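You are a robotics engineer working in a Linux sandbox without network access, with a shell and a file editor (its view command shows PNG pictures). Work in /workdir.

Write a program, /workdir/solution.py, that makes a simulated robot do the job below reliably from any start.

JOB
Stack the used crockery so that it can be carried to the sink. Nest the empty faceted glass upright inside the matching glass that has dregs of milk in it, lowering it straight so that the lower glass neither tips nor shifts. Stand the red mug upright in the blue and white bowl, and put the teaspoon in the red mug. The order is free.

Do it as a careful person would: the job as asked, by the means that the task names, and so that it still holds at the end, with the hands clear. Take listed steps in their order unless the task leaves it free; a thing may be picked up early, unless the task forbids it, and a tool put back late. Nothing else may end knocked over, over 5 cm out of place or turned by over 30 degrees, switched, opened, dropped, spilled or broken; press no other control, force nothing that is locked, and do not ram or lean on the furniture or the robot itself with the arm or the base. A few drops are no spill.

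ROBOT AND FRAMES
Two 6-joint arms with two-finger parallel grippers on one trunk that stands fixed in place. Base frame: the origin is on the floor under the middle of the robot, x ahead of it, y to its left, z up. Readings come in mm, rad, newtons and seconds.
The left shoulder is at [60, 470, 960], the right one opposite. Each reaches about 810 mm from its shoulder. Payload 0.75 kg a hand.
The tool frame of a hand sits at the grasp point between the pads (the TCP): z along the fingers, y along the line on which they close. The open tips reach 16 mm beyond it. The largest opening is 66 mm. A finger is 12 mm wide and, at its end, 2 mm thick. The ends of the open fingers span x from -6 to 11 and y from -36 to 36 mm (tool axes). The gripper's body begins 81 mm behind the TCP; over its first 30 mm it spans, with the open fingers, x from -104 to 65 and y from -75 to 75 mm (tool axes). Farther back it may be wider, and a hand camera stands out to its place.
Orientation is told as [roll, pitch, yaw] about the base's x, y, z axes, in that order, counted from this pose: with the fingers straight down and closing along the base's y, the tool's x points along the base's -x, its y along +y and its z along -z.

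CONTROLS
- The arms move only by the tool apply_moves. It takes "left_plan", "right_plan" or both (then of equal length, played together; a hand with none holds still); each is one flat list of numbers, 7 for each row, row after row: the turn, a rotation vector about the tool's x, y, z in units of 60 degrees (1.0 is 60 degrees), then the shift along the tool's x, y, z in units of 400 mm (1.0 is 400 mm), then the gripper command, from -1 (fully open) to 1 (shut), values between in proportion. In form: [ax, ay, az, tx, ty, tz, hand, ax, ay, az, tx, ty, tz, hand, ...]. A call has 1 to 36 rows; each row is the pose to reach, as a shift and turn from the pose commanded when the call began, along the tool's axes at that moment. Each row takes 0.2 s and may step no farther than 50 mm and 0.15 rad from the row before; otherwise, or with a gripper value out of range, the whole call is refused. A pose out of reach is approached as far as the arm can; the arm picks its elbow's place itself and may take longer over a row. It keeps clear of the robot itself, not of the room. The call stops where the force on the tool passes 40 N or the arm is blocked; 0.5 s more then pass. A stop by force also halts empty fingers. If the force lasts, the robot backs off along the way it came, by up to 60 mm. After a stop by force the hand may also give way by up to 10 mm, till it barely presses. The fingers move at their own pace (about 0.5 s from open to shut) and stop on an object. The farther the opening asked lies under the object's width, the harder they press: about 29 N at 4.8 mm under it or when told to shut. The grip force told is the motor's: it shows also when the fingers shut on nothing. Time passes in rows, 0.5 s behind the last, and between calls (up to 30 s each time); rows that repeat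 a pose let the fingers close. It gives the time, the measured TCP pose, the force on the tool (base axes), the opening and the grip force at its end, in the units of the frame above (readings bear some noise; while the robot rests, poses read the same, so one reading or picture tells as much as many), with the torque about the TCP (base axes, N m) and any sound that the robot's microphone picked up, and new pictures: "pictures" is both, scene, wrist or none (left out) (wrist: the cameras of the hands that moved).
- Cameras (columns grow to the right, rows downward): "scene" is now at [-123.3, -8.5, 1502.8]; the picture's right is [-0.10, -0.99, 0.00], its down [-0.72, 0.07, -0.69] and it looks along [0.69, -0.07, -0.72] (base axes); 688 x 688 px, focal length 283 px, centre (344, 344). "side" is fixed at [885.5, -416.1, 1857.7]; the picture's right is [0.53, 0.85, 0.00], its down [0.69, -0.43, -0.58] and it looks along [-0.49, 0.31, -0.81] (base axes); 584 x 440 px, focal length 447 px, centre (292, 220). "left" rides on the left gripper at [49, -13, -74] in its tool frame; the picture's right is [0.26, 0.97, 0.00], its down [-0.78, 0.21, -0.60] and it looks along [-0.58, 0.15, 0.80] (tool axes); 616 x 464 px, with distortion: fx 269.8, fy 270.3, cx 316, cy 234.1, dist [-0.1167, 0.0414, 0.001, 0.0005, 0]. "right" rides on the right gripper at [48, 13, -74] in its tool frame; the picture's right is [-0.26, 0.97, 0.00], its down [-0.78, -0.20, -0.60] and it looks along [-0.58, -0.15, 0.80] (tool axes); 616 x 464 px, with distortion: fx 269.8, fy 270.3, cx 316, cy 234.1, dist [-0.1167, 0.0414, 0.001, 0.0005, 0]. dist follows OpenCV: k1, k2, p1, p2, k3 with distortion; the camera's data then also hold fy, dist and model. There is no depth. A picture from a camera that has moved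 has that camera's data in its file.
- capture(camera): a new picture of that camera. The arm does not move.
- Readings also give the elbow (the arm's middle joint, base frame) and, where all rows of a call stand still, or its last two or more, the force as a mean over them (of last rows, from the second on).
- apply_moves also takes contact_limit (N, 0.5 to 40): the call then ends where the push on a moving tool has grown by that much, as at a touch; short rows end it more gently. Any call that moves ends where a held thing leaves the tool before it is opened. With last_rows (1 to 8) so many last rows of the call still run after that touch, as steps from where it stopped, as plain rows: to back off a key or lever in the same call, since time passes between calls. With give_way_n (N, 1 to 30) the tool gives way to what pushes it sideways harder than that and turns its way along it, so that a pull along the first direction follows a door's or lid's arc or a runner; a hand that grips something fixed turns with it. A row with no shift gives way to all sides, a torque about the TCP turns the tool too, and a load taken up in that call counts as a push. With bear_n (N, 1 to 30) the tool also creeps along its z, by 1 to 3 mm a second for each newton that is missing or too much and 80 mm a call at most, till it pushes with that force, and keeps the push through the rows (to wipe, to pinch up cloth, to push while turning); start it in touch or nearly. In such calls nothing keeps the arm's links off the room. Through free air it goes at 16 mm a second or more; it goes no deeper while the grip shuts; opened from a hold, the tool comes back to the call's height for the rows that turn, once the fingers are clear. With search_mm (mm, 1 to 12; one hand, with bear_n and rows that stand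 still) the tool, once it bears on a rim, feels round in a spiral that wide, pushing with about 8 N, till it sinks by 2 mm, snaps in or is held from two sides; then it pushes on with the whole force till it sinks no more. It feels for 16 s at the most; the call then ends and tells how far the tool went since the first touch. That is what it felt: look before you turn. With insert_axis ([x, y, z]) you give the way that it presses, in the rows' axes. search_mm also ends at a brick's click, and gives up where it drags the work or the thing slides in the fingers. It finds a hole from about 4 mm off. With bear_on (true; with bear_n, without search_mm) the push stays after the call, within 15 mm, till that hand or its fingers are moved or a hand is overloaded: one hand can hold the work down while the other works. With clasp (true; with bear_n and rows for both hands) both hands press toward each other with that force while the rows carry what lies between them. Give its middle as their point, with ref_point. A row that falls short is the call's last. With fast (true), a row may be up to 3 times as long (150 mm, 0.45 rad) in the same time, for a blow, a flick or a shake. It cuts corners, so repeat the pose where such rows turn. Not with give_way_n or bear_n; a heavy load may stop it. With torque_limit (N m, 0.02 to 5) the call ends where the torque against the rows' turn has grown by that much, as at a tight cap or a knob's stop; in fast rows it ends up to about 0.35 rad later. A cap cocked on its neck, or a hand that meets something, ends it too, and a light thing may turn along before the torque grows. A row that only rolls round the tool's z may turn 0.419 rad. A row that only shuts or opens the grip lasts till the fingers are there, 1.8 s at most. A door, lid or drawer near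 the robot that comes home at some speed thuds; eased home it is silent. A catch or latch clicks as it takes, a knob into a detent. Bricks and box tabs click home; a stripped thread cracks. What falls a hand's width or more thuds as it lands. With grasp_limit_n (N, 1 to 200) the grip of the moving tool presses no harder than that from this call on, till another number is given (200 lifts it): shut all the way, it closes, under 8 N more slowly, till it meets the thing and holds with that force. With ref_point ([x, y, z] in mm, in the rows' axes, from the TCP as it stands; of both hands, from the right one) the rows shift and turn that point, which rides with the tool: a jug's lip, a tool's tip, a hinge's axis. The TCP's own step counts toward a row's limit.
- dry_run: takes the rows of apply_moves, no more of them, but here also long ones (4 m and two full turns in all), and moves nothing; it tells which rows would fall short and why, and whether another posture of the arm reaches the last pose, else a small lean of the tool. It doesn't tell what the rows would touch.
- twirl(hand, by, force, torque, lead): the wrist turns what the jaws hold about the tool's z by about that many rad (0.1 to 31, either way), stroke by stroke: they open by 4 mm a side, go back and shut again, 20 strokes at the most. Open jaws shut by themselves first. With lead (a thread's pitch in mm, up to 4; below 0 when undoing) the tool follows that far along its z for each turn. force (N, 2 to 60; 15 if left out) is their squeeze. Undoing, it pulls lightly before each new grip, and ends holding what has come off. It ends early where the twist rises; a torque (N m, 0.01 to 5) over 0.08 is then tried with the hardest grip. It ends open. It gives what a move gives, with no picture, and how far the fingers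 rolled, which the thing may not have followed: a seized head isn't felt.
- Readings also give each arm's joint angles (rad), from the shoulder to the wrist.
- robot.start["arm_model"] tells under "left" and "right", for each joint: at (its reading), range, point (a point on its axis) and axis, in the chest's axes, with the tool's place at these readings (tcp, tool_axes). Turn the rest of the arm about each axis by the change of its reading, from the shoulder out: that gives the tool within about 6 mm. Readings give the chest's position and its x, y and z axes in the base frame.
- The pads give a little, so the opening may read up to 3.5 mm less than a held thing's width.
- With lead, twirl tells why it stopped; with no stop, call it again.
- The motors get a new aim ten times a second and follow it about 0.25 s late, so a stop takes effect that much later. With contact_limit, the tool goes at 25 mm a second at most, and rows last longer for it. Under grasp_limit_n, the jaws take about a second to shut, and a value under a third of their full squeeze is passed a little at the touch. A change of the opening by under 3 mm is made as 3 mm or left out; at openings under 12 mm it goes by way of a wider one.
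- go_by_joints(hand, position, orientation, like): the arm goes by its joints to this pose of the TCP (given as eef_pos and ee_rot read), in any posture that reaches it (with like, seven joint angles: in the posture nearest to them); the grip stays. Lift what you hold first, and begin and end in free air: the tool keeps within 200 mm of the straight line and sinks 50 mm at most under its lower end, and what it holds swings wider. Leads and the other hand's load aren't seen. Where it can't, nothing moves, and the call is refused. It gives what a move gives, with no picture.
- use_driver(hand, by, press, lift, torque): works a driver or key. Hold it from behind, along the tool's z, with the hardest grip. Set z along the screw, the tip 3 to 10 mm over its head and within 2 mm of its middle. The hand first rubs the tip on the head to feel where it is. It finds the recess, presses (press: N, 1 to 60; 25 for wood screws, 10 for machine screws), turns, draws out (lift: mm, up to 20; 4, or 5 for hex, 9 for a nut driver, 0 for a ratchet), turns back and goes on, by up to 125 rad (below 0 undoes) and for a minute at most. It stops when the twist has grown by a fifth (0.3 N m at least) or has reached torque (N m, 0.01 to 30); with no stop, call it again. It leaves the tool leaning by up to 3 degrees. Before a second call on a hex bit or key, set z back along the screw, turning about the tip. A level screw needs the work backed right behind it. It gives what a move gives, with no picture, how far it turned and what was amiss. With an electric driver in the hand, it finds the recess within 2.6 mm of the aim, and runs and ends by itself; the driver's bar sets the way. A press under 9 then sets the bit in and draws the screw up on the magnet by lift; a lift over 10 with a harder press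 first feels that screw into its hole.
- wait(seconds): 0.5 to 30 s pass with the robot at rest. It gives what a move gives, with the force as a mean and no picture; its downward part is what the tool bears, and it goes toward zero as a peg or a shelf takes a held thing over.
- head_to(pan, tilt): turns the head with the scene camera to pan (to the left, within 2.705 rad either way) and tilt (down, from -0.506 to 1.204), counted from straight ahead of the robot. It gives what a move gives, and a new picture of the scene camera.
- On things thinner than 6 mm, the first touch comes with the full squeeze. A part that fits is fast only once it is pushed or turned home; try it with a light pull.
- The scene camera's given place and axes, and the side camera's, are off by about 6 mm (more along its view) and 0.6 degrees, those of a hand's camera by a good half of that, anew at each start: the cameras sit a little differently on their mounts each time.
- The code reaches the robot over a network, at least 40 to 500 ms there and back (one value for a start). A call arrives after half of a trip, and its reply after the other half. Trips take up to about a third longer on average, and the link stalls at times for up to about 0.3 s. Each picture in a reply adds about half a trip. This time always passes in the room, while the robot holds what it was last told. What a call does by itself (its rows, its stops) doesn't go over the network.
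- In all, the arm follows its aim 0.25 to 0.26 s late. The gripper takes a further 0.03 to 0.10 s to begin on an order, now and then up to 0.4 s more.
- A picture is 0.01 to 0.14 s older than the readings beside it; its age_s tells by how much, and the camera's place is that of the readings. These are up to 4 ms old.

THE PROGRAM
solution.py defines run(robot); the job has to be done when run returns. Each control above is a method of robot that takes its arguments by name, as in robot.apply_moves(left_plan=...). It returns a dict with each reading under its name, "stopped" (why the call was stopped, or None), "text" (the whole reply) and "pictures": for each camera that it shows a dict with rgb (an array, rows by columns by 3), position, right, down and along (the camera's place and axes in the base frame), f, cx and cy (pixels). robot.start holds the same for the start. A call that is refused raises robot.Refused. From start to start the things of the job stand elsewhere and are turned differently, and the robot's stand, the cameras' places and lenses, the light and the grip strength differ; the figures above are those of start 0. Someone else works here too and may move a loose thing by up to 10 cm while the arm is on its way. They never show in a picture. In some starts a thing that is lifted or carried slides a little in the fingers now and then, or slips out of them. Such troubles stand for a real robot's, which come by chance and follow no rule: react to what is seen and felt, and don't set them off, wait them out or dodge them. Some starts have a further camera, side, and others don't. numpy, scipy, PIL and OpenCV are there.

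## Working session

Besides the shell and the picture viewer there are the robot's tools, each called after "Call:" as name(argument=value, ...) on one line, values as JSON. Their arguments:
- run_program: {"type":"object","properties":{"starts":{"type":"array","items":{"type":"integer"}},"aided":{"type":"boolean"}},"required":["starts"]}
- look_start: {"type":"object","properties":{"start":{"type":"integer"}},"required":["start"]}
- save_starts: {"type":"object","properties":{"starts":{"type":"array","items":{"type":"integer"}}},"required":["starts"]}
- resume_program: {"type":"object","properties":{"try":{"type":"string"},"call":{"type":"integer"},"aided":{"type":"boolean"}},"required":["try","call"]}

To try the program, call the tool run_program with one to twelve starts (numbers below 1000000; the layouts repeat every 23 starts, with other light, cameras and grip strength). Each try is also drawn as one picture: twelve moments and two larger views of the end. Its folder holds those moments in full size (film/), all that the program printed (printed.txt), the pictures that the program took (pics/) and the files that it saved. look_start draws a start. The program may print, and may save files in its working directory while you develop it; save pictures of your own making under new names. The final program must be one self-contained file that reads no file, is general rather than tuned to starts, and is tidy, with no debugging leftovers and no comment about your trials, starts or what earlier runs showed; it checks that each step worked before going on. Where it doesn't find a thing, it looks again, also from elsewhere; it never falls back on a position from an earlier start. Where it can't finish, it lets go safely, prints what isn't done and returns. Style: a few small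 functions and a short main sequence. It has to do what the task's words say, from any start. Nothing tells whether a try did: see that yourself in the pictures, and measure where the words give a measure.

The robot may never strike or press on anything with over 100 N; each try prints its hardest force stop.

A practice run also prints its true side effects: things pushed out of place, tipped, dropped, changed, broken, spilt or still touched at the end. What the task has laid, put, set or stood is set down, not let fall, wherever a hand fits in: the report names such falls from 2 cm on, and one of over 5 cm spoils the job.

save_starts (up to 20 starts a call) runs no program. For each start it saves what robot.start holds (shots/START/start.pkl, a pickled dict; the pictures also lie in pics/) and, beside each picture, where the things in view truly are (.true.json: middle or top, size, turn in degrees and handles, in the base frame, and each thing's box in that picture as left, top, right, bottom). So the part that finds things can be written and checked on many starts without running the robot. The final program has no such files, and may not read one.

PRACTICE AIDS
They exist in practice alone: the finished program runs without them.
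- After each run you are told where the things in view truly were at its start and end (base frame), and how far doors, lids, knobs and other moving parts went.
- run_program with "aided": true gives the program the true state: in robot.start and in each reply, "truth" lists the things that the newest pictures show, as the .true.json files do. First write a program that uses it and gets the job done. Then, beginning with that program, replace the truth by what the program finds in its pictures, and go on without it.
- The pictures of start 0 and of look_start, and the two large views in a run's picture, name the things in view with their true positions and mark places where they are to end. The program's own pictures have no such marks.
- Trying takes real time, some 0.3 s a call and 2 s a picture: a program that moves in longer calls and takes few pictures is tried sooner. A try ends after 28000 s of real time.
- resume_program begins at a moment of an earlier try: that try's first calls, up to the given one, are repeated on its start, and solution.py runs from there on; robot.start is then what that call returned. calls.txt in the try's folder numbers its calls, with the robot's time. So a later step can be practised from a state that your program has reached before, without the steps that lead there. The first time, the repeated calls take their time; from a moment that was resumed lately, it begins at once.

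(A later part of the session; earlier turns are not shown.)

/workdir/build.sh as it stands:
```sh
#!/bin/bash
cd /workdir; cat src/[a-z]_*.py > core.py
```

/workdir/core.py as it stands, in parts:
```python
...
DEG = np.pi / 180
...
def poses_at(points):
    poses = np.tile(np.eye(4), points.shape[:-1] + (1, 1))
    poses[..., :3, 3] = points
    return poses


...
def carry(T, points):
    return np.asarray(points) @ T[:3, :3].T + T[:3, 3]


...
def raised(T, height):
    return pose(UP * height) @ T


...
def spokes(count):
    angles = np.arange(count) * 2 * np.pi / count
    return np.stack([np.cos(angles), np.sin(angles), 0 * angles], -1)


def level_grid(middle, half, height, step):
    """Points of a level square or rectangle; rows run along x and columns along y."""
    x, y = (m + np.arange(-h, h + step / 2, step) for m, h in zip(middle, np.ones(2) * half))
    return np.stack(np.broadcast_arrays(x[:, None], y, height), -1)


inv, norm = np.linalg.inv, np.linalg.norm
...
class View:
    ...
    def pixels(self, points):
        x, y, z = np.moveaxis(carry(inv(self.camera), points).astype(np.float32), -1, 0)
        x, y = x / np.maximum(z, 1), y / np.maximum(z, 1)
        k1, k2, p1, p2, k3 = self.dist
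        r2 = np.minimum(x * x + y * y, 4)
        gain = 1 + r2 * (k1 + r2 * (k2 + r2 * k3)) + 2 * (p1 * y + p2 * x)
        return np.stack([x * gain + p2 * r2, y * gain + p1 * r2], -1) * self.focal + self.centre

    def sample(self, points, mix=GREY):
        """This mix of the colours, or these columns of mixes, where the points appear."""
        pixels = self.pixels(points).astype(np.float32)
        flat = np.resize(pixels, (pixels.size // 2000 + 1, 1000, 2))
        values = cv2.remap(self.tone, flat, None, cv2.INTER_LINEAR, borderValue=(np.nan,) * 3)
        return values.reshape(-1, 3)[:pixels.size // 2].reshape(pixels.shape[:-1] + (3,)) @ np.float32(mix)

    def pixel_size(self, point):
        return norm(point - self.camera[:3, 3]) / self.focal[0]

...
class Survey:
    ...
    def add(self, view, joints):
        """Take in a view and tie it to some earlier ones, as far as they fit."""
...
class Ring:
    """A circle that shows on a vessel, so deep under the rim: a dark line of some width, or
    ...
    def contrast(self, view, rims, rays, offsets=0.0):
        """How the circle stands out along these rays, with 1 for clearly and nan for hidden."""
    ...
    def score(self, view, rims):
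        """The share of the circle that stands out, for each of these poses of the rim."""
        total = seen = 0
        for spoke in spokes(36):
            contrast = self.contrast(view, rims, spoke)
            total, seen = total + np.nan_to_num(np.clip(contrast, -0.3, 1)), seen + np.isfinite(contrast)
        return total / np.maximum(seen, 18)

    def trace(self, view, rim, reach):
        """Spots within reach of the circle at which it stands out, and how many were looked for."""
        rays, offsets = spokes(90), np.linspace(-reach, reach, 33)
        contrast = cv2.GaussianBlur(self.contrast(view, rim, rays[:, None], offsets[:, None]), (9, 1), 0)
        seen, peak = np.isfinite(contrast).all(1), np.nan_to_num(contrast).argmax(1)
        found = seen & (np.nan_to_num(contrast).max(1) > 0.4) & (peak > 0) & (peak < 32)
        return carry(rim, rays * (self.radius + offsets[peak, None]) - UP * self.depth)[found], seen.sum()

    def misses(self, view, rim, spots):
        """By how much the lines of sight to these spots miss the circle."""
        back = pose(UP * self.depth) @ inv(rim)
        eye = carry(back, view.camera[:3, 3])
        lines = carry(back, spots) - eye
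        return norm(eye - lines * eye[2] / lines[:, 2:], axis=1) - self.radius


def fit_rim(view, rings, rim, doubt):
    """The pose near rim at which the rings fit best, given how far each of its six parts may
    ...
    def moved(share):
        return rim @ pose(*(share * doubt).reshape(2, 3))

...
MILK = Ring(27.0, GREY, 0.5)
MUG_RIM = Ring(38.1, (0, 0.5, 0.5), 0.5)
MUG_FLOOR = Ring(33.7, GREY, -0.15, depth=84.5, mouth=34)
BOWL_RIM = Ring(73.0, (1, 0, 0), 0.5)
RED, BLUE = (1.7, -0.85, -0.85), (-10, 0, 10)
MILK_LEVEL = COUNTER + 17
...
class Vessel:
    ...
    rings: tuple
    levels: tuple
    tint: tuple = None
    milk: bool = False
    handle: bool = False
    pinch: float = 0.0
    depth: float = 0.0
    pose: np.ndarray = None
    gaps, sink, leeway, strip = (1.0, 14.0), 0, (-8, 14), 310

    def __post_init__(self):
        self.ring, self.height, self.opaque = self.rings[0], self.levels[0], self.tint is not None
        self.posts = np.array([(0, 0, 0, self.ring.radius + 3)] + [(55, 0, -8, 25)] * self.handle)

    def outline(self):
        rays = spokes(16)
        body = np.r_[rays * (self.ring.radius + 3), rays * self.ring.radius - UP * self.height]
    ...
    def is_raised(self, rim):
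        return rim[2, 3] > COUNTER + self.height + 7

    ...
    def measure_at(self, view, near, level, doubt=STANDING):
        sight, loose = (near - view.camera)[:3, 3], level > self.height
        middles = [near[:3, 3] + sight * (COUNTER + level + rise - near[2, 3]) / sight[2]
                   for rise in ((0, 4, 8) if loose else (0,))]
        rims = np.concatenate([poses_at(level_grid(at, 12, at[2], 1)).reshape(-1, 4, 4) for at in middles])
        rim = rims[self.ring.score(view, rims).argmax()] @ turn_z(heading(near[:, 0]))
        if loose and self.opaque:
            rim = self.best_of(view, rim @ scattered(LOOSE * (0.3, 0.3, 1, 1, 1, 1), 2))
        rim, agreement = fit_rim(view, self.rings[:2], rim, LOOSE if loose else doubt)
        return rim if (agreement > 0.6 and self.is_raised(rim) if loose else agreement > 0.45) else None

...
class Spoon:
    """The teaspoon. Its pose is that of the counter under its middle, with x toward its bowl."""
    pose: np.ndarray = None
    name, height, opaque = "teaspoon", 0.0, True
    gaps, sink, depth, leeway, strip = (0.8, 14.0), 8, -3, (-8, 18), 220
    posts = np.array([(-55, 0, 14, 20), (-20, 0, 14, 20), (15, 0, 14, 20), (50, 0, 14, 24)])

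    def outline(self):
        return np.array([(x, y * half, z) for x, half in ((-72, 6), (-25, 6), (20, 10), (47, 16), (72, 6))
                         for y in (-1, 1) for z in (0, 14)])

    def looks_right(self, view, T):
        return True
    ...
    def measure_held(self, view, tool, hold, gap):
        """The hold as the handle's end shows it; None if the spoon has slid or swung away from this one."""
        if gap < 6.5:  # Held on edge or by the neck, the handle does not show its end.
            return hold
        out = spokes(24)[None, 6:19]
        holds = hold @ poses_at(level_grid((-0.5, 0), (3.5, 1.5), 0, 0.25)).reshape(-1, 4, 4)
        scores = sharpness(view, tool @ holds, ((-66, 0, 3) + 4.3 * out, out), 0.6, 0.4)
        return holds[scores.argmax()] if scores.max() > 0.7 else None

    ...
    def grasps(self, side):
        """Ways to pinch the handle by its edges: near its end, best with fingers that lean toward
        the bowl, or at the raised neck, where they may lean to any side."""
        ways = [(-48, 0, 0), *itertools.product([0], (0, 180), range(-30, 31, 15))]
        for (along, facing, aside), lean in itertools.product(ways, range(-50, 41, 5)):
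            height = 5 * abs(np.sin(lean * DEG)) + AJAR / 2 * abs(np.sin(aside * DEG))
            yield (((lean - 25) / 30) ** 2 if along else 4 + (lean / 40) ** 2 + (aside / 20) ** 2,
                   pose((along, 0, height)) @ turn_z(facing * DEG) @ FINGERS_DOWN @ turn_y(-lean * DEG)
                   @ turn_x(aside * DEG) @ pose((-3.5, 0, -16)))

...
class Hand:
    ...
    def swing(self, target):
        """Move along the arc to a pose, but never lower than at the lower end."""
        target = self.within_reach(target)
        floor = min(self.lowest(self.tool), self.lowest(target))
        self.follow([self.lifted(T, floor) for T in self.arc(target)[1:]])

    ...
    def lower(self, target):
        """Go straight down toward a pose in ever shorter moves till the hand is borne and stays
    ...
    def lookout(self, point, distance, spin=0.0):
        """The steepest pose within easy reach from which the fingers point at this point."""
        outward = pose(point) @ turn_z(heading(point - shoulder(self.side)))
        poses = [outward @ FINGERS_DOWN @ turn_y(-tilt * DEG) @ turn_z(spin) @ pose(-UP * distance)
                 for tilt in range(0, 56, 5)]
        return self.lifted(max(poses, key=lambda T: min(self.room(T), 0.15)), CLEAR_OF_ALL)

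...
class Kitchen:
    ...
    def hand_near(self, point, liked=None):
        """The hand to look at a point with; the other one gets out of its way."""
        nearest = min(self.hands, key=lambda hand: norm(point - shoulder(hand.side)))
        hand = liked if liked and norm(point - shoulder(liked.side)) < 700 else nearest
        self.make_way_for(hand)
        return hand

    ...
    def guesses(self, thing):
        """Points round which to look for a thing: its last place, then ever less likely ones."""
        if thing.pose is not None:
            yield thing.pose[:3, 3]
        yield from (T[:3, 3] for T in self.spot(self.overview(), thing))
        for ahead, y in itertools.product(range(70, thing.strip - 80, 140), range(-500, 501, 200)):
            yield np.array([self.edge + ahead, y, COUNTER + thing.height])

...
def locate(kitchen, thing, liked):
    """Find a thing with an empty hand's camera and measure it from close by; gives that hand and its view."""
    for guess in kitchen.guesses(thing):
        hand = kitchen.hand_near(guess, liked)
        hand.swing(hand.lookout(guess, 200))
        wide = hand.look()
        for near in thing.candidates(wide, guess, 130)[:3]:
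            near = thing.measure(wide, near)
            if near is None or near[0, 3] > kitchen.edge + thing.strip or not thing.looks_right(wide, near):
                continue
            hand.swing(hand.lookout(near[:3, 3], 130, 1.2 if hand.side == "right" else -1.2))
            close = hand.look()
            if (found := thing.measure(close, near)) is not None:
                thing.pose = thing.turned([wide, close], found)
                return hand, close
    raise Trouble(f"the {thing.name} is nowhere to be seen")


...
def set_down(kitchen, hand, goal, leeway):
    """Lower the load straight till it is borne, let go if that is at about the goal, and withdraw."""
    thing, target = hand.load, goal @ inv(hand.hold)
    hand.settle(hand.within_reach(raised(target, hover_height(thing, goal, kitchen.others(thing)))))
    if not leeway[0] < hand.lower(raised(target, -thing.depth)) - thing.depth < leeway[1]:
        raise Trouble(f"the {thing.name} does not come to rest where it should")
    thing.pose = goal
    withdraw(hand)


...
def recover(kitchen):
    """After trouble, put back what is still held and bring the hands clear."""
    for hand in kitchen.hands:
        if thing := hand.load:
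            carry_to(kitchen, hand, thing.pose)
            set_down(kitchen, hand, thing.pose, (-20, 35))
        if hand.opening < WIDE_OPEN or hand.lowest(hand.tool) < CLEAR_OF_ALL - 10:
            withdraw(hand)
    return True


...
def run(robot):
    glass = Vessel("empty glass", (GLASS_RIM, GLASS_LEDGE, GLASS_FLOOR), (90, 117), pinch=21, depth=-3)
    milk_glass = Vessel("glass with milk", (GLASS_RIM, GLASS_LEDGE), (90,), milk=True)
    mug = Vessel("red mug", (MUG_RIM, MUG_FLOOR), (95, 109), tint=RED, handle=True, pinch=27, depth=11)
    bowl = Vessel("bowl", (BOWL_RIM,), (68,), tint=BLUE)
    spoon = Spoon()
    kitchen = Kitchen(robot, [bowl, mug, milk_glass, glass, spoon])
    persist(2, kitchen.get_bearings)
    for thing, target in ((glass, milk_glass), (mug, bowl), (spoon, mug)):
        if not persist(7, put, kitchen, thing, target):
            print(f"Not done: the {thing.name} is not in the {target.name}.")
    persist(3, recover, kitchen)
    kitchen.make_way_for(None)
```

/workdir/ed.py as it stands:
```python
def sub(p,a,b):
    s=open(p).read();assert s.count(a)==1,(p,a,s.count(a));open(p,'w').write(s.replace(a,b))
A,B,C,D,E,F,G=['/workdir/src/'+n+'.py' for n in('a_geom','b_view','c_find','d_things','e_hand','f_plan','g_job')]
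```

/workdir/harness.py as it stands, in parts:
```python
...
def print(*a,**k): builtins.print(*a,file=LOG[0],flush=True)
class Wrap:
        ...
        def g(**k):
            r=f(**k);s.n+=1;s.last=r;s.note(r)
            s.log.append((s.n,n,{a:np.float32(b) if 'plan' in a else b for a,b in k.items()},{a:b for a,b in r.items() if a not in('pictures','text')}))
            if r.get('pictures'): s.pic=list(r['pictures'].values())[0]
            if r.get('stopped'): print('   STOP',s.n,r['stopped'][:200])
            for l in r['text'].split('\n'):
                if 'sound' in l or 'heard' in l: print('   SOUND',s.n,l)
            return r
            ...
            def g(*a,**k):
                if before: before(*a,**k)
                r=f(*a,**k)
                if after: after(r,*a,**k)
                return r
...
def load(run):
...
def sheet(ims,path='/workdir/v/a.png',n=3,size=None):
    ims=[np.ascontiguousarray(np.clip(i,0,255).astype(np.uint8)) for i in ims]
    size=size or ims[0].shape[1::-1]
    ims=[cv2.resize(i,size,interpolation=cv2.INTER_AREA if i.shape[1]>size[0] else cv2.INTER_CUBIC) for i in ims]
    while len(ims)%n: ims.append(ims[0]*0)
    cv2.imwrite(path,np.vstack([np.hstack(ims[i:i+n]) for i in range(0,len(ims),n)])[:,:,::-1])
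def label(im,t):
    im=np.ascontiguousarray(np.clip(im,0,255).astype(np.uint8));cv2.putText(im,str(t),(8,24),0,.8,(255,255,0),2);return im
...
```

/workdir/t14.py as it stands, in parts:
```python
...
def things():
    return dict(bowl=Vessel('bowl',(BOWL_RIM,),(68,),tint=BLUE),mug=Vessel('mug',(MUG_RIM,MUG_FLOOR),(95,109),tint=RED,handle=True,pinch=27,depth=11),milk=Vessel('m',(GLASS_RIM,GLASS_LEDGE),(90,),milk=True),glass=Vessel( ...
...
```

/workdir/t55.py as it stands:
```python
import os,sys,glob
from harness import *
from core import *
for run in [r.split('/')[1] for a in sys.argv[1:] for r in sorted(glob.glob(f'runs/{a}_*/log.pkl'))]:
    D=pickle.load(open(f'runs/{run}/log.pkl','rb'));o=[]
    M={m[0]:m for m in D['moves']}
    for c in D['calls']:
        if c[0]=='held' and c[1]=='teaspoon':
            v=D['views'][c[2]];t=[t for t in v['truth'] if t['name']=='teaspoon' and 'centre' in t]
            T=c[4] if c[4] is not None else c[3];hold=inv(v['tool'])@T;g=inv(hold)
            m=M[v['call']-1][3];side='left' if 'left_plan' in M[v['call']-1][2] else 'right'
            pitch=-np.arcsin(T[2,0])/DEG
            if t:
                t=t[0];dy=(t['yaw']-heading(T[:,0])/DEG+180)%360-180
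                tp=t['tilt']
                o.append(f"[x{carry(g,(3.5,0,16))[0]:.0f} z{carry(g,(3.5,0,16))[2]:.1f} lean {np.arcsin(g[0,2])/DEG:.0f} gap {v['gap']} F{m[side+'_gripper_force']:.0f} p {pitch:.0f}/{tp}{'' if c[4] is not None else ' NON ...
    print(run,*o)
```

View /workdir/v/a.png

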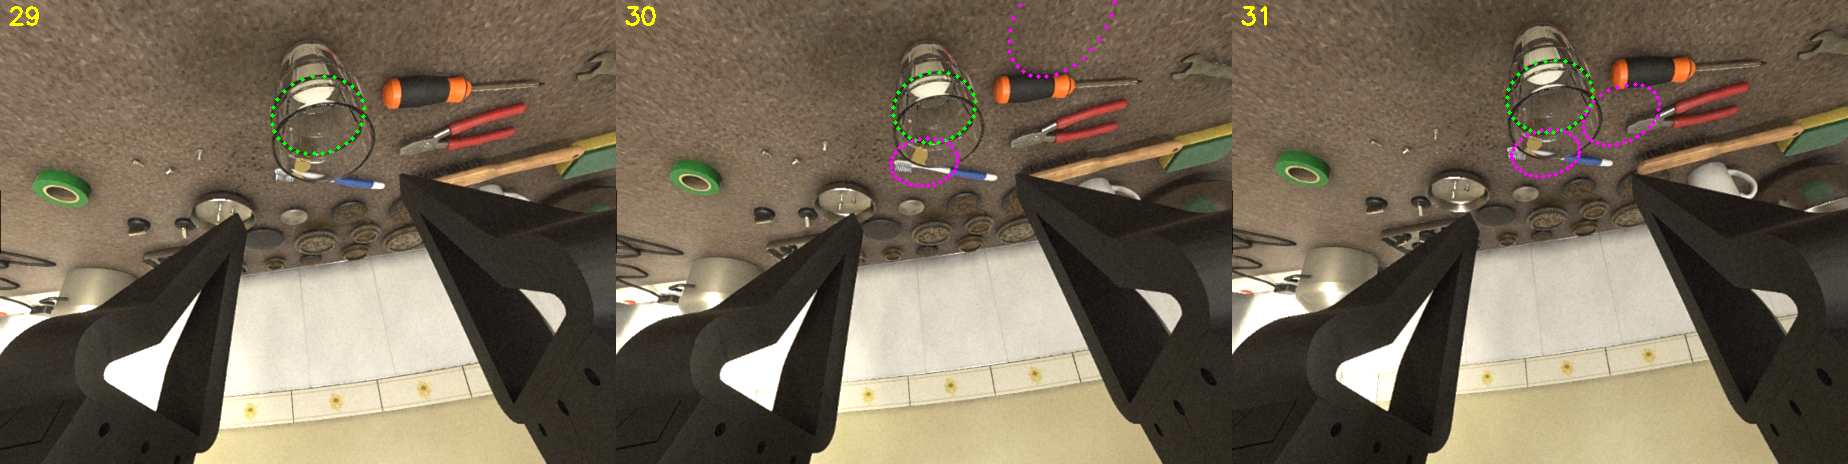

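```bash
cd /workdir && cat > t56.py <<'EOF'
import os;os.environ['OMP_NUM_THREADS']='1';os.environ['OPENBLAS_NUM_THREADS']='1'
import sys,glob
from harness import *
import core
from core import *
from t14 import things
from multiprocessing import Pool
np.set_printoptions(precision=2)
K=things();g=K['glass']
def shares(v,rim,rings):
    noise=max(1.0,v.pixel_size(rim[:3,3]));o=[]
    for ring in rings:
        spots,n=ring.trace(v,rim,2*noise)
        o.append((abs(ring.misses(v,rim,spots))<1.5*noise).sum()/max(n,30))
    return o+[float(r.score(v,rim)) for r in rings]
last={};f=core.fit_rim
def gg(*a):
    r=f(*a);last['r']=r;return r
core.fit_rim=gg
def job(run):
    L=load(run);o=[];seen=set()
    for c in L.calls:
        if c[0]!='measure' or c[1]!='glass with milk' or c[4] is None or c[2] in seen or c[2]>60: continue
        seen.add(c[2]);v=L[c[2]]
        nested=any(t['name']=='faceted glass' and 'centre' in t and 985<t['centre'][2]<1005 and norm(c[4][:2,3]-t['centre'][:2])<15 for t in v.truth)
        near=c[4].copy();near[2,3]=1037
        r=g.measure_at(v,near,117);rim,a=last['r']
        m=K['milk'] if 'milk' in K else K['milk_glass']
        o.append((run,c[2],nested,r is not None,a,*shares(v,rim,g.rings[:2]),rim[2,3]-920,np.arccos(rim[2,2])/DEG,norm((rim-near)[:2,3]),MILK.score(v,poses_at(level_grid(near[:2,3],4,MILK_LEVEL,1.5))).max()))
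    return o
with Pool(2) as p: R=sum(p.map(job,[r.split('/')[1] for a in sys.argv[1:] for r in sorted(glob.glob(f'runs/{a}_*/log.pkl'))],1),[])
T=[r for r in R if r[2]];F=[r for r in R if not r[2]]
print(len(T),len(F),sum(r[3] for r in T),sum(r[3] for r in F))
for r in sorted(T,key=lambda r:r[4])[:10]: print(*r[:4],np.array(r[4:]))
print(np.percentile([r[4:] for r in T],[0,5,50,95,100],0))
for r in sorted(F,key=lambda r:-r[5])[:6]: print(*r[:4],np.array(r[4:]))
print(np.percentile([r[4:] for r in F],[0,5,50,95,100],0))
EOF
python t56.py 013 015 016
```

```text
39 100 25 0
013_start15 17 True False [  0.49   0.78   0.19   0.66  -0.13 121.36   0.37   3.11   0.32]
016_start15 56 True False [  0.49   0.76   0.23   0.61  -0.02 123.11   0.57   1.14   0.33]
016_start15 40 True False [  0.5    0.78   0.22   0.65   0.   123.29   0.46   1.02   0.35]
013_start15 15 True False [  0.51   0.81   0.2    0.65  -0.16 121.55   0.59   3.06   0.22]
016_start15 41 True False [  0.51   0.77   0.26   0.6   -0.16 122.71   2.12   1.88   0.41]
016_start15 47 True False [  0.51   0.81   0.2    0.68  -0.11 123.22   0.64   0.78   0.33]
013_start15 26 True False [  0.51   0.79   0.21   0.65  -0.06 121.71   0.87   2.64   0.38]
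016_start15 31 True False [  0.51   0.83   0.19   0.67  -0.16 122.28   1.07   1.72   0.34]
013_start15 16 True False [  0.53   0.8    0.24   0.67  -0.09 123.61   0.89   1.2    0.26]
016_start15 46 True False [  0.53   0.86   0.2    0.66  -0.01 123.46   0.29   0.65   0.3 ]
[[  0.49   0.56   0.19   0.42  -0.16 116.53   0.19   0.05   0.22]
 [  0.5    0.74   0.2    0.47  -0.16 118.64   0.36   0.08   0.24]
 [  0.73   0.81   0.61   0.65   0.42 122.26   1.02   1.24   0.37]
 [  0.92   0.93   0.97   0.86   0.81 124.51   3.21   4.1    0.62]
 [  0.94   0.96   0.99   0.88   0.9  125.56   4.28   5.94   0.99]]
016_start1 6 False False [  0.43   0.49   0.38   0.24   0.04 116.03   3.5   11.81   0.28]
013_start0 6 False False [  0.35   0.46   0.26   0.28  -0.01 111.37   3.05   6.68   0.4 ]
013_start13 6 False False [  0.43   0.46   0.39   0.16   0.11 116.29   1.85  12.92   0.7 ]
013_start3 6 False False [  0.43   0.46   0.42   0.15   0.21 115.59   2.74  14.02   0.83]
015_start65 17 False False [  0.44   0.46   0.42   0.25   0.2  114.29   3.27  13.94   0.66]
013_start1 13 False False [  0.39   0.44   0.37   0.21   0.08 116.68   2.22  15.08   0.82]
[[  0.22   0.2    0.16  -0.02  -0.14 110.46   0.6    4.29   0.16]
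 [  0.27   0.26   0.2    0.04  -0.09 113.5    1.22   7.24   0.42]
 [  0.37   0.34   0.37   0.16   0.08 118.27   3.32  12.83   0.7 ]
 [  0.47   0.44   0.58   0.25   0.29 125.79   7.    17.88   0.86]
 [  0.56   0.49   0.92   0.29   0.8  129.6    8.3   19.39   0.92]]
```

```bash
cd /workdir && cat t14.py; cat t49.py
```

```text
from harness import *
from core import *
from t12 import truth
import time
class R: pass
def things():
    return dict(bowl=Vessel('bowl',(BOWL_RIM,),(68,),tint=BLUE),mug=Vessel('mug',(MUG_RIM,MUG_FLOOR),(95,109),tint=RED,handle=True,pinch=27,depth=11),milk=Vessel('m',(GLASS_RIM,GLASS_LEDGE),(90,),milk=True),glass=Vessel('g',(GLASS_RIM,GLASS_LEDGE,GLASS_FLOOR),(90,117),pinch=21,depth=-3),spoon=Spoon())
def setup(s):
    r=R();r.start=pickle.load(open(f'shots/{s}/start.pkl','rb'));T=truth(s)
    K=things();k=Kitchen.__new__(Kitchen);k.things=list(K.values());k.edge=find_edge(View(r.start['pictures']['scene']));k.hands=[Hand(r,x,k.edge) for x in('left','right')]
    for n,t in K.items():
        c=centre(T[n]);c[2]=920+t.height;t.pose=pose(c)@turn_z(T[n]['yaw']*DEG if n in('mug','spoon') else 0)
    return k,K
if __name__=='__main__':
  for s in (map(int,sys.argv[1:]) if sys.argv[1:] else range(23)):
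    k,K=setup(s);t0=time.time();out=[]
    for a,b in(('glass','milk'),('mug','bowl'),('spoon','mug')):
        th=K[a];oth=k.others(th)
        for n in range(4):
            try: h,g,stop=plan(k,th,K[b])
            except Trouble as e: out.append(f'{a} NONE');th.pose=th.seats(K[b])[0];break
            G=th.pose@g;h.load,h.hold=th,inv(g);goal=best_goal(h,th.seats(K[b]) if stop is None else stop,oth);E=goal@g;h.load=None
            out.append(f'{a} {h.side[0]} t{np.arcsin(G[2,0])/DEG:.0f}{"/%.0f neck"%(np.arcsin(G[2,1])/DEG) if a=="spoon" and carry(g,(3.5,0,16))[0]>-20 else ""} e{h.survey.joints(G)[2]:.1f}>{h.survey.joints(raised(E,hover_height(th,goal,oth)))[2]:.1f} c{pose_costs(h,G[None],oth)[0]:.1f}>{pose_costs(h,E[None],oth)[0]:.1f}'+(f' RELAY{goal[:2,3].round()}' if stop is not None else ''));th.pose=goal
            if stop is None: break
    print(s,int(k.edge),' | '.join(out),round(time.time()-t0,1))
# planner coverage under displacement
import os;os.environ['OMP_NUM_THREADS']='1';os.environ['OPENBLAS_NUM_THREADS']='1'
from t14 import *
from multiprocessing import Pool
cv2.setNumThreads(1)
def job(a):
    s,name,seed=a
    rng=np.random.default_rng(seed*100+s);k,K=setup(s)
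    pair={'glass':0,'milk':0,'mug':1,'bowl':1,'spoon':2}[name];out=[];tight=False
    for i,(a,b) in enumerate((('glass','milk'),('mug','bowl'),('spoon','mug'))):
        th=K[a]
        if i==pair:
            t=K[name];p0=t.pose
            for _ in range(100):
                r=rng.uniform(40,100);an=rng.uniform(0,6.28)
                t.pose=pose((r*np.cos(an),r*np.sin(an),0))@p0@turn_z(rng.normal()*.3)
                O=carry(t.pose,t.outline())
                if O[:,0].min()>k.edge+10 and O[:,0].max()<k.edge+300 and clearance(O*(1,1,0),k.others(t)).min()>15: break
            info=(t.pose[:2,3].round().tolist(),round(heading(t.pose[:,0])/DEG))
        for n in range(4):
            try: h,g,stop=plan(k,th,K[b])
            except Trouble as e: return (s,name,seed,'NONE',a,n,info if i>=pair else None)
            h.load,h.hold=th,inv(g);goal=best_goal(h,th.seats(K[b]) if stop is None else stop,k.others(th));h.load=None
            if max(pose_costs(h,np.array([th.pose@g,goal@g]),k.others(th)))>=10: tight=True
            th.pose=goal
            if stop is None: break
        else: return (s,name,seed,'LOOP',a,n,info if i>=pair else None)
        out.append(n)
    return (s,name,seed,'tight' if tight else 'ok',out,info)
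if __name__=='__main__':
    t0=time.time()
    jobs=[(s,n,seed) for n in sys.argv[2:] for s in range(23) for seed in range(int(sys.argv[1]))]
    with Pool(os.cpu_count()) as p: R=p.map(job,jobs,1)
    for n in sys.argv[2:]:
        r=[x for x in R if x[1]==n];print(n,'fail',sum(x[3]!='ok' for x in r),'of',len(r),'relays',np.mean([x[4] for x in r if x[3]=='ok'],0)*100)
        for x in r:
            if x[3]!='ok': print('   ',x)
    print(time.time()-t0)
```

```bash
cd /workdir && sed -i "s/Vessel('mug'/Vessel('red mug'/; s/Vessel('m',/Vessel('glass with milk',/; s/Vessel('g',/Vessel('empty glass',/; s/depth=11/depth=14/" t14.py && python t57.py 013 015 016
```

```text
measure bowl 142 missed [('013_start13', 15, np.float64(0.45)), ('013_start13', 16, np.float64(0.44))] low [0.44 0.45 0.48 0.48 0.51] | 31 false [] [0.25 0.28 0.28 0.35]
measure red mug 281 missed [] low [0.48 0.51 0.61 0.62 0.68] | 3 false [] [0.16 0.17 0.26]
measure glass with milk 177 missed [('015_start52', 14, np.float64(0.47))] low [0.47 0.48 0.5  0.51 0.54] | 115 false [('013_start15', 26, np.float64(0.53), 187), ('016_start15', 50, np.float64(0.51), 30)] [0.41 0.43 0.51 0.53]
measure empty glass 195 missed [] low [0.48 0.5  0.51 0.52 0.52] | 430 false [('013_start1', 60, np.float64(0.48), 807), ('015_start65', 18, np.float64(0.56), 30), ('016_start1', 53, np.float64(0.53), 913), ('016_start72', 19, np.float64(0.49), 245), ('016_start72', 37, np.float64(0.51), 245), ('016_start72', 55, np.float64(0.58), 243)] [0.55 0.55 0.56 0.58]
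held red mug 68 missed [] low [0.98 0.98 1.   1.   1.  ] | 0 false [] []
held empty glass 68 missed [('016_start77', 15, np.float64(0.43))] low [0.43 0.53 0.57 0.59 0.64] | 1 false [] [0.09]
[('013_start1', 15, 'empty', [464, -300, 965]), ('013_start1', 26, 'empty', [464, -300, 965]), ('013_start1', 33, 'empty', [464, -300, 965]), ('013_start1', 44, 'empty', [464, -300, 965]), ('013_start1', 51, 'empty', [464, -300, 965]), ('015_start56', 13, 'empty', [426, -353, 965]), ('015_start56', 19, 'empty', [426, -353, 965]), ('015_start63', 13, 'empty', [469, -352, 965]), ('015_start64', 14, 'glass', [428, -293, 965]), ('015_start65', 15, 'glass', [533, -296, 965]), ('016_start1', 15, 'empty', [464, -300, 965]), ('016_start1', 26, 'empty', [464, -300, 965]), ('016_start1', 33, 'empty', [464, -300, 965]), ('016_start1', 44, 'empty', [464, -300, 965]), ('016_start1', 51, 'empty', [464, -300, 965]), ('016_start72', 10, 'empty', [463, -277, 965]), ('016_start72', 13, 'empty', [463, -277, 965]), ('016_start72', 19, 'empty', [463, -277, 965]), ('016_start72', 20, 'empty', [425, -44, 965]), ('016_start72', 28, 'empty', [463, -277, 965]), ('016_start72', 31, 'empty', [463, -277, 965]), ('016_start72', 37, 'empty', [463, -277, 965]), ('016_start72', 38, 'empty', [425, -44, 965]), ('016_start72', 46, 'empty', [463, -277, 965]), ('016_start72', 49, 'empty', [463, -277, 965]), ('016_start72', 55, 'empty', [463, -277, 965])]
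```

```bash
cd /workdir && python - <<'EOF'
from ed import *
sub(C,"""    be off, and the share of what shows of the first ring that agrees with it.\"\"\"""","""    be off, and the share that agrees with it of what shows of the first ring, or of the first two.\"\"\"""")
sub(C,"""    spots, looked_for = traces[0]
    return moved(share), (abs(rings[0].misses(view, moved(share), spots)) < 1.5 * noise).sum() / max(looked_for, 30)
""","""    hits, tries = np.cumsum([((abs(ring.misses(view, moved(share), spots)) < 1.5 * noise).sum(), looked_for)
                             for ring, (spots, looked_for) in zip(rings[:2], traces)], 0).T
    return moved(share), max(hits / np.maximum(tries, 30))
""")
sub(D,"return rim if (agreement > 0.55 and self.is_raised(rim) if loose else agreement > 0.47) else None","return rim if (agreement > 0.6 and self.is_raised(rim) if loose else agreement > 0.45) else None")
EOF
./build.sh; python - <<'EOF'
import pickle,numpy as np
R=pickle.load(open('/workdir/t57.pkl','rb'))
for n in('bowl','red mug'):
    print([(r[0],r[1],round(float(r[6]),2)) for r in sorted([r for r in R if r[2]=='measure' and r[3]==n and r[7]<18],key=lambda r:r[6])[:9]])
from harness import *
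from core import *
ims=[]
for run,k in(('013_start13',15),('013_start13',16)):
    L=load(run);v=L[k];c=[c for c in L.calls if c[2]==k and c[1]=='bowl'][0];im=v.rgb.copy();T=c[4] if c[4] is not None else c[3]
    cc=BOWL_RIM.contrast(v,T,spokes(60))
    for u,x in zip(v.pixels(carry(T,spokes(60)*80)),cc): cv2.circle(im,tuple(u.astype(int)),2,(0,255,0) if x>.4 else (255,0,255),-1)
    ims.append(im)
sheet(ims,n=2)
EOF
```

```text
[('013_start13', 16, 0.44), ('013_start13', 15, 0.45), ('013_start13', 17, 0.48), ('016_start74', 16, 0.48), ('016_start74', 17, 0.51), ('013_start13', 18, 0.51), ('016_start74', 17, 0.52), ('013_start13', 18, 0.52), ('013_start8', 16, 0.54)]
[('016_start69', 24, 0.48), ('016_start69', 23, 0.51), ('016_start77', 20, 0.61), ('015_start51', 18, 0.62), ('016_start74', 19, 0.68), ('013_start8', 19, 0.71), ('013_start15', 31, 0.74), ('015_start65', 30, 0.76), ('015_start48', 26, 0.81)]
```

View /workdir/v/a.png

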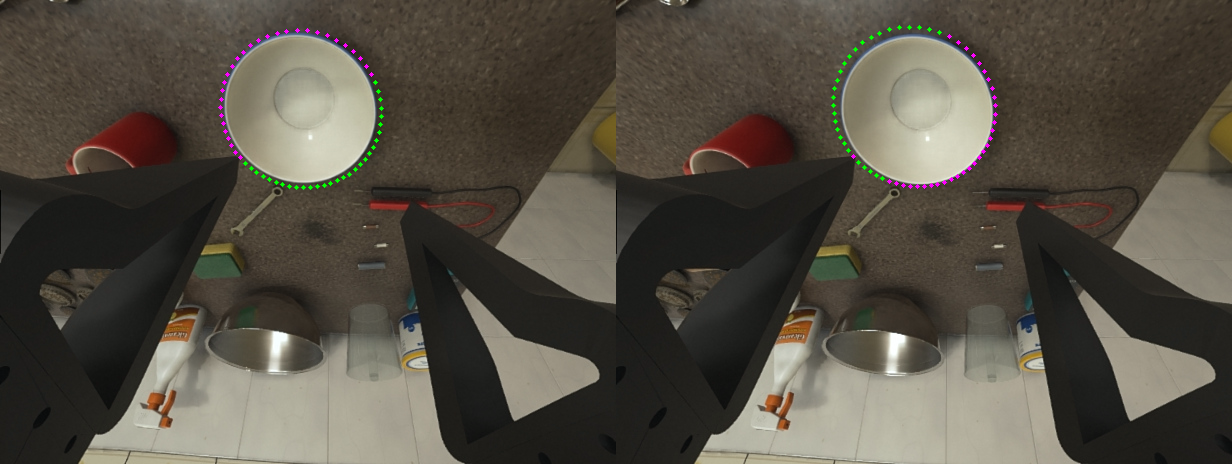

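```bash
cd /workdir && cat > t58.py <<'EOF'
import os;os.environ['OMP_NUM_THREADS']='1';os.environ['OPENBLAS_NUM_THREADS']='1'
import sys,glob
from harness import *
from core import *
from t14 import things
from multiprocessing import Pool
K=things();H={t.name:t for t in K.values()}
def job(run):
    L=load(run);o={};seen=set()
    for c in L.calls:
        if c[0]!='measure' or c[1]=='teaspoon' or c[2]>40 or c[4] is None or (c[1],c[2]) in seen: continue
        seen.add((c[1],c[2]))
        v=L[c[2]];th=H[c[1]]
        if th.is_raised(c[4]): continue
        T0=c[4].copy();T0[2,3]=920+th.height
        T,a=fit_rim(v,th.rings[:2],c[4],np.array([15,15,15,1e-5,1e-5,1e-5]))
        T,a=fit_rim(v,th.rings[:2],T,np.array([15,15,15,1e-5,1e-5,1e-5]))
        o.setdefault(c[1],[]).append(f'{norm((T-v.camera)[:3,3])/10:.0f}:{T[2,3]-920-th.height:+.0f}')
    return run+' '+' | '.join(n[:5]+' '+' '.join(x[:4]) for n,x in o.items() if n in('bowl','red mug','empty glass'))
with Pool(2) as p: print('\n'.join(p.map(job,[r.split('/')[1] for a in sys.argv[1:] for r in sorted(glob.glob(f'runs/{a}_*/log.pkl'))],1)))
EOF
python t58.py 013 015 016
```

```text
013_start0 empty 28:+5 21:+2 19:-0 14:-1 | bowl 27:+5 27:+5 25:+4 21:+3 | red m 27:+5 20:+1 17:+2 13:+1
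013_start1 empty 28:+3 21:+2 19:-0 14:-0
013_start12 empty 27:+4 20:+4 18:+2 14:-0 | bowl 29:+2 22:+2 24:+3 | red m 27:+5 21:+3 19:+0 15:+0
013_start13 empty 27:+1 21:+0 18:-0 14:-1 | bowl 28:+7 21:+4 24:+3 | red m 28:+3 21:+2 18:+0 14:+1
013_start15 empty 28:+0 22:-0 19:-3 15:-3 | bowl 28:+1 21:+1 24:+3 | red m 27:+5 21:+4 27:+1 21:-1
013_start3 empty 28:+2 21:+1 19:-2 14:-2 | bowl 28:+4 21:+3 24:+3 | red m 28:+3 21:+0 18:-0 14:+1
013_start7 empty 28:-1 21:-2 19:-4 28:-1 | bowl 26:+3 26:+2 20:+1 27:+3 | red m 27:+4 21:+2 27:+3 20:+0
013_start8 empty 27:-2 21:-1 18:-3 14:-1 | bowl 27:+6 20:+3 23:+2 | red m 26:+4 20:+5 17:+2 14:-0
015_start48 empty 28:-1 21:+1 18:-1 31:+1 | bowl 28:+6 28:+5 21:+4 25:+3 | red m 28:+3 22:+3 19:+4 15:+3
015_start50 empty 28:-0 21:-1 18:-2 13:-1 | bowl 27:+4 27:+4 21:+2 28:+4 | red m 27:+3 20:+3 18:+3 27:+3
015_start51 empty 28:-1 21:+1 19:-3 14:-3 | bowl 28:+3 22:+0 25:+2 | red m 27:+4 21:+5 18:+2 14:+1
015_start52 empty 28:-2 22:-2 18:-1 14:-0 | bowl 26:+3 20:+2 23:+2 | red m 26:+2 20:+0 17:+2 13:-2
015_start55 empty 28:-3 21:-1 19:-5 14:-4 | bowl 27:+5 21:+3 24:+3 | red m 27:+5 20:+3 18:+3 14:+2
015_start56 empty 22:-4 31:-0 26:-7 26:-2 | bowl 27:+2 21:+1 24:+3 | red m 27:+2 21:+1 18:+0 14:+0
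015_start57 empty 28:-1 21:+0 19:-4 14:-4 | bowl 29:-0 21:-2 24:+3 | red m 28:-0 21:+1 18:-0 14:+2
015_start60 empty 28:-1 21:-1 18:-2 14:-2 | bowl 27:+2 20:+1 23:+3 | red m 27:+4 20:+2 18:+0 13:+0
015_start63 empty 31:-2 35:-1 22:-3 19:-5 | bowl 28:+3 21:+1 24:+3 | red m 27:+4 21:+2 18:+1 14:+1
015_start64 empty 28:+1 21:-1 18:-1 13:-1 | bowl 28:+5 21:+3 28:+3 21:+3 | red m 28:+4 21:+1 18:-0 29:+4
015_start65 empty 29:+1 21:-1 18:-2 14:-1 | bowl 28:+1 21:-1 23:+4 | red m 27:+2 21:+1 18:+4 14:+3
015_start67 empty 27:+2 20:-1 18:-1 13:-2 | bowl 27:+4 21:+3 24:+3 | red m 27:+6 20:+4 18:+3 13:+2
016_start1 empty 27:+5 21:+1 18:-0 13:+1
016_start15 empty 28:+2 22:+2 19:-2 15:-2
016_start65 empty 29:+1 21:-0 19:-2 14:-2 | bowl 28:+5 21:+3 28:+5 21:+4 | red m 27:+6 21:+2 17:+1 13:+1
016_start69 empty 27:+9 21:-2 18:-1 30:-0 | bowl 28:+4 21:+3 24:+3 | red m 27:+10 20:+6 18:+4 14:+5
016_start7 empty 27:+0 21:-1 18:-2 29:+1 | bowl 27:+2 20:+2 27:+4 20:+3 | red m 27:+5 21:+2 26:+4 20:+2
016_start71 empty 27:+1 21:+2 18:-1 27:-0 | bowl 28:+3 21:+3 24:+3 | red m 28:+4 21:+2 18:+1 14:-1
016_start72 empty 28:-3 31:-2 24:+3 28:-1
016_start73 empty 28:-1 21:-1 18:-2 13:-2 | bowl 28:+5 22:+2 25:+3 | red m 28:+4 22:+3 18:+2 14:+1
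016_start74 empty 27:+2 21:+3 18:-2 14:-2 | bowl 28:+6 21:+5 24:+4 | red m 27:+9 21:+5 17:+2 13:+1
016_start75 empty 29:-6 21:-4 18:-4 13:-3 | bowl 28:-4 21:-0 28:+3 21:+2 | red m 28:+2 21:-2 18:-5 13:-3
016_start76 empty 29:+1 21:-1 18:-2 14:-3 | bowl 28:+3 21:+2 24:+3 | red m 28:+1 21:-1 18:-1 13:+1
016_start77 empty 27:-2 21:-4 17:-3 13:-2 | bowl 27:+2 20:+1 23:+2 | red m 26:+6 20:+5 17:+2 12:+1
```

```bash
cd /workdir && python - <<'EOF'
from ed import *
sub(C,"BOWL_RIM = Ring(73.0,","BOWL_RIM = Ring(74.0,")
sub(C,"MUG_RIM = Ring(38.1,","MUG_RIM = Ring(38.3,")
sub(D,"gaps, sink, leeway, strip = (1.0, 14.0), 0, (-8, 14), 310","gaps, sink, leeway, strip = (1.0, 14.0), 0, 14, 310")
sub(D,"(0.8, 14.0), 8, -3, (-8, 18), 220","(0.8, 14.0), 8, -3, 18, 220")
sub(G,"if not leeway[0] < hand.lower(raised(target, -thing.depth)) - thing.depth < leeway[1]:","if hand.lower(raised(target, -thing.depth)) - thing.depth > leeway:")
sub(G,"(-20, 35))","35)")
sub(G,"pinch=27, depth=11","pinch=27, depth=14")
sub(D,"""        ways = [(-48, 0, 0), *itertools.product([0], (0, 180), range(-30, 31, 15))]
""","""        ways = [(-30, 0, 0), (-48, 0, 0), *itertools.product([0], (0, 180), range(-30, 31, 15))]
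""")
sub(D,"yield (((lean - 25) / 30) ** 2 if along else","yield (((lean - 25) / 30) ** 2 + 3 * (along < -40) if along else")
sub(D,"if gap < 6.5:","if gap < 5.3:")
EOF
./build.sh; sed -i 's|else ""} e{h|else " x%.0f"%carry(g,(3.5,0,16))[0] if a=="spoon" else ""} e{h|' t14.py; python t14.py | cut -d'|' -f3- 
```

```text
 spoon r t-40 x-30 e1.2>0.9 c0.3>2.2 RELAY[517.   0.] | spoon l t-40 x-30 e0.9>1.1 c2.2>0.2 2.8
 spoon l t-20 x-30 e2.0>2.0 c0.0>0.9 1.4
 spoon l t-35 x-30 e1.4>1.3 c0.1>0.3 1.4
 spoon l t-20 x-30 e1.3>1.5 c0.2>0.9 1.3
 spoon l t-35 x-30 e2.1>1.4 c0.1>0.3 1.2
 spoon l t-35 x-30 e1.5>1.2 c0.1>0.3 1.2
 spoon l t-5 x-30 e1.4>1.5 c0.0>1.6 1.2
 spoon r t25 x-30 e1.4>1.2 c0.0>0.2 RELAY[437. -80.] | spoon l t-40 x-30 e1.0>1.1 c0.9>0.2 2.5
 spoon l t-35 x-30 e2.1>1.3 c0.1>0.3 1.2
 spoon l t-10 x-30 e1.5>1.6 c0.0>1.3 1.3
 spoon l t-30 x-30 e1.0>1.7 c0.8>0.5 1.3
 spoon l t-40 x-30 e1.3>1.4 c0.2>0.2 1.3
 spoon l t-30 x-30 e1.9>1.4 c0.0>0.5 1.2
 spoon l t5 x-48 e1.0>1.6 c0.7>0.9 1.1
 spoon l t-15 x-30 e1.0>1.5 c0.7>1.1 0.9
 spoon l t5/15 neck e1.0>1.0 c0.8>1.6 RELAY[517. 120.] | spoon l t-35 x-30 e1.5>1.2 c0.1>0.3 1.9
 spoon l t-5/0 neck e1.3>1.0 c0.1>0.7 RELAY[386.  80.] | spoon l t-20 x-30 e1.6>1.3 c0.0>0.9 1.9
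 spoon r t-30 x-30 e1.1>0.9 c0.7>0.8 RELAY[460.   0.] | spoon l t-35 x-30 e1.1>1.4 c0.8>0.3 1.8
 spoon l t-35 x-30 e2.2>1.5 c0.1>0.3 0.9
 spoon l t-5 x-30 e1.0>1.2 c0.7>1.6 0.9
 spoon r t-40 x-30 e1.5>1.3 c0.2>0.2 RELAY[406.   0.] | spoon l t-40 x-30 e1.3>1.4 c0.2>0.2 2.3
 spoon l t-25 x-30 e1.0>1.5 c0.9>0.7 1.0
 spoon r t-10 x-30 e1.7>1.0 c0.0>1.9 1.1
```

```bash
cd /workdir && python - <<'EOF'
from ed import *
sub(G,"""    for guess in kitchen.guesses(thing):
        hand = kitchen.hand_near(guess, liked)
        hand.swing(hand.lookout(guess, 200))
""","""    for guess, spin in zip(kitchen.guesses(thing), itertools.cycle((0, 0.7, 0, -0.7))):
        hand = kitchen.hand_near(guess, liked)
        hand.swing(hand.lookout(guess, 200, spin))
""")
EOF
./build.sh
python - <<'EOF'
from harness import *
from core import *
ims=[]
for run in('016_start1','013_start1'):
  L=load(run);n=0
  for k in range(13,34):
    v=L[k];t=[t for t in v.truth if t['name']=='faceted glass' and t.get('tilt',0)>40]
    if not t: continue
    c=np.array(t[0]['centre']);u=v.pixels(c).astype(int)
    if min(u)<40 or u[0]>576 or u[1]>424 or not np.isfinite(v.sample(c[None])).all(): continue
    n+=1
    if n==1: print(t[0])
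    P=cv2.copyMakeBorder(v.rgb,100,100,100,100,cv2.BORDER_CONSTANT)
    ims.append(label(P[u[1]+15:u[1]+185,u[0]+15:u[0]+185]*1.8,k).repeat(1,0))
sheet(ims[:10],n=5,size=(380,380))
EOF
```

```text
{'name': 'faceted glass', 'centre': [277.0, -196.0, 956.0], 'size': [84.0, 82.0, 90.0], 'yaw': 63.0, 'tilt': 79, 'foot_top_z': [900.0, 1013.0]}
{'name': 'faceted glass', 'centre': [293.0, -214.0, 957.0], 'size': [84.0, 82.0, 90.0], 'yaw': -51.0, 'tilt': 78, 'foot_top_z': [891.0, 1022.0]}
```

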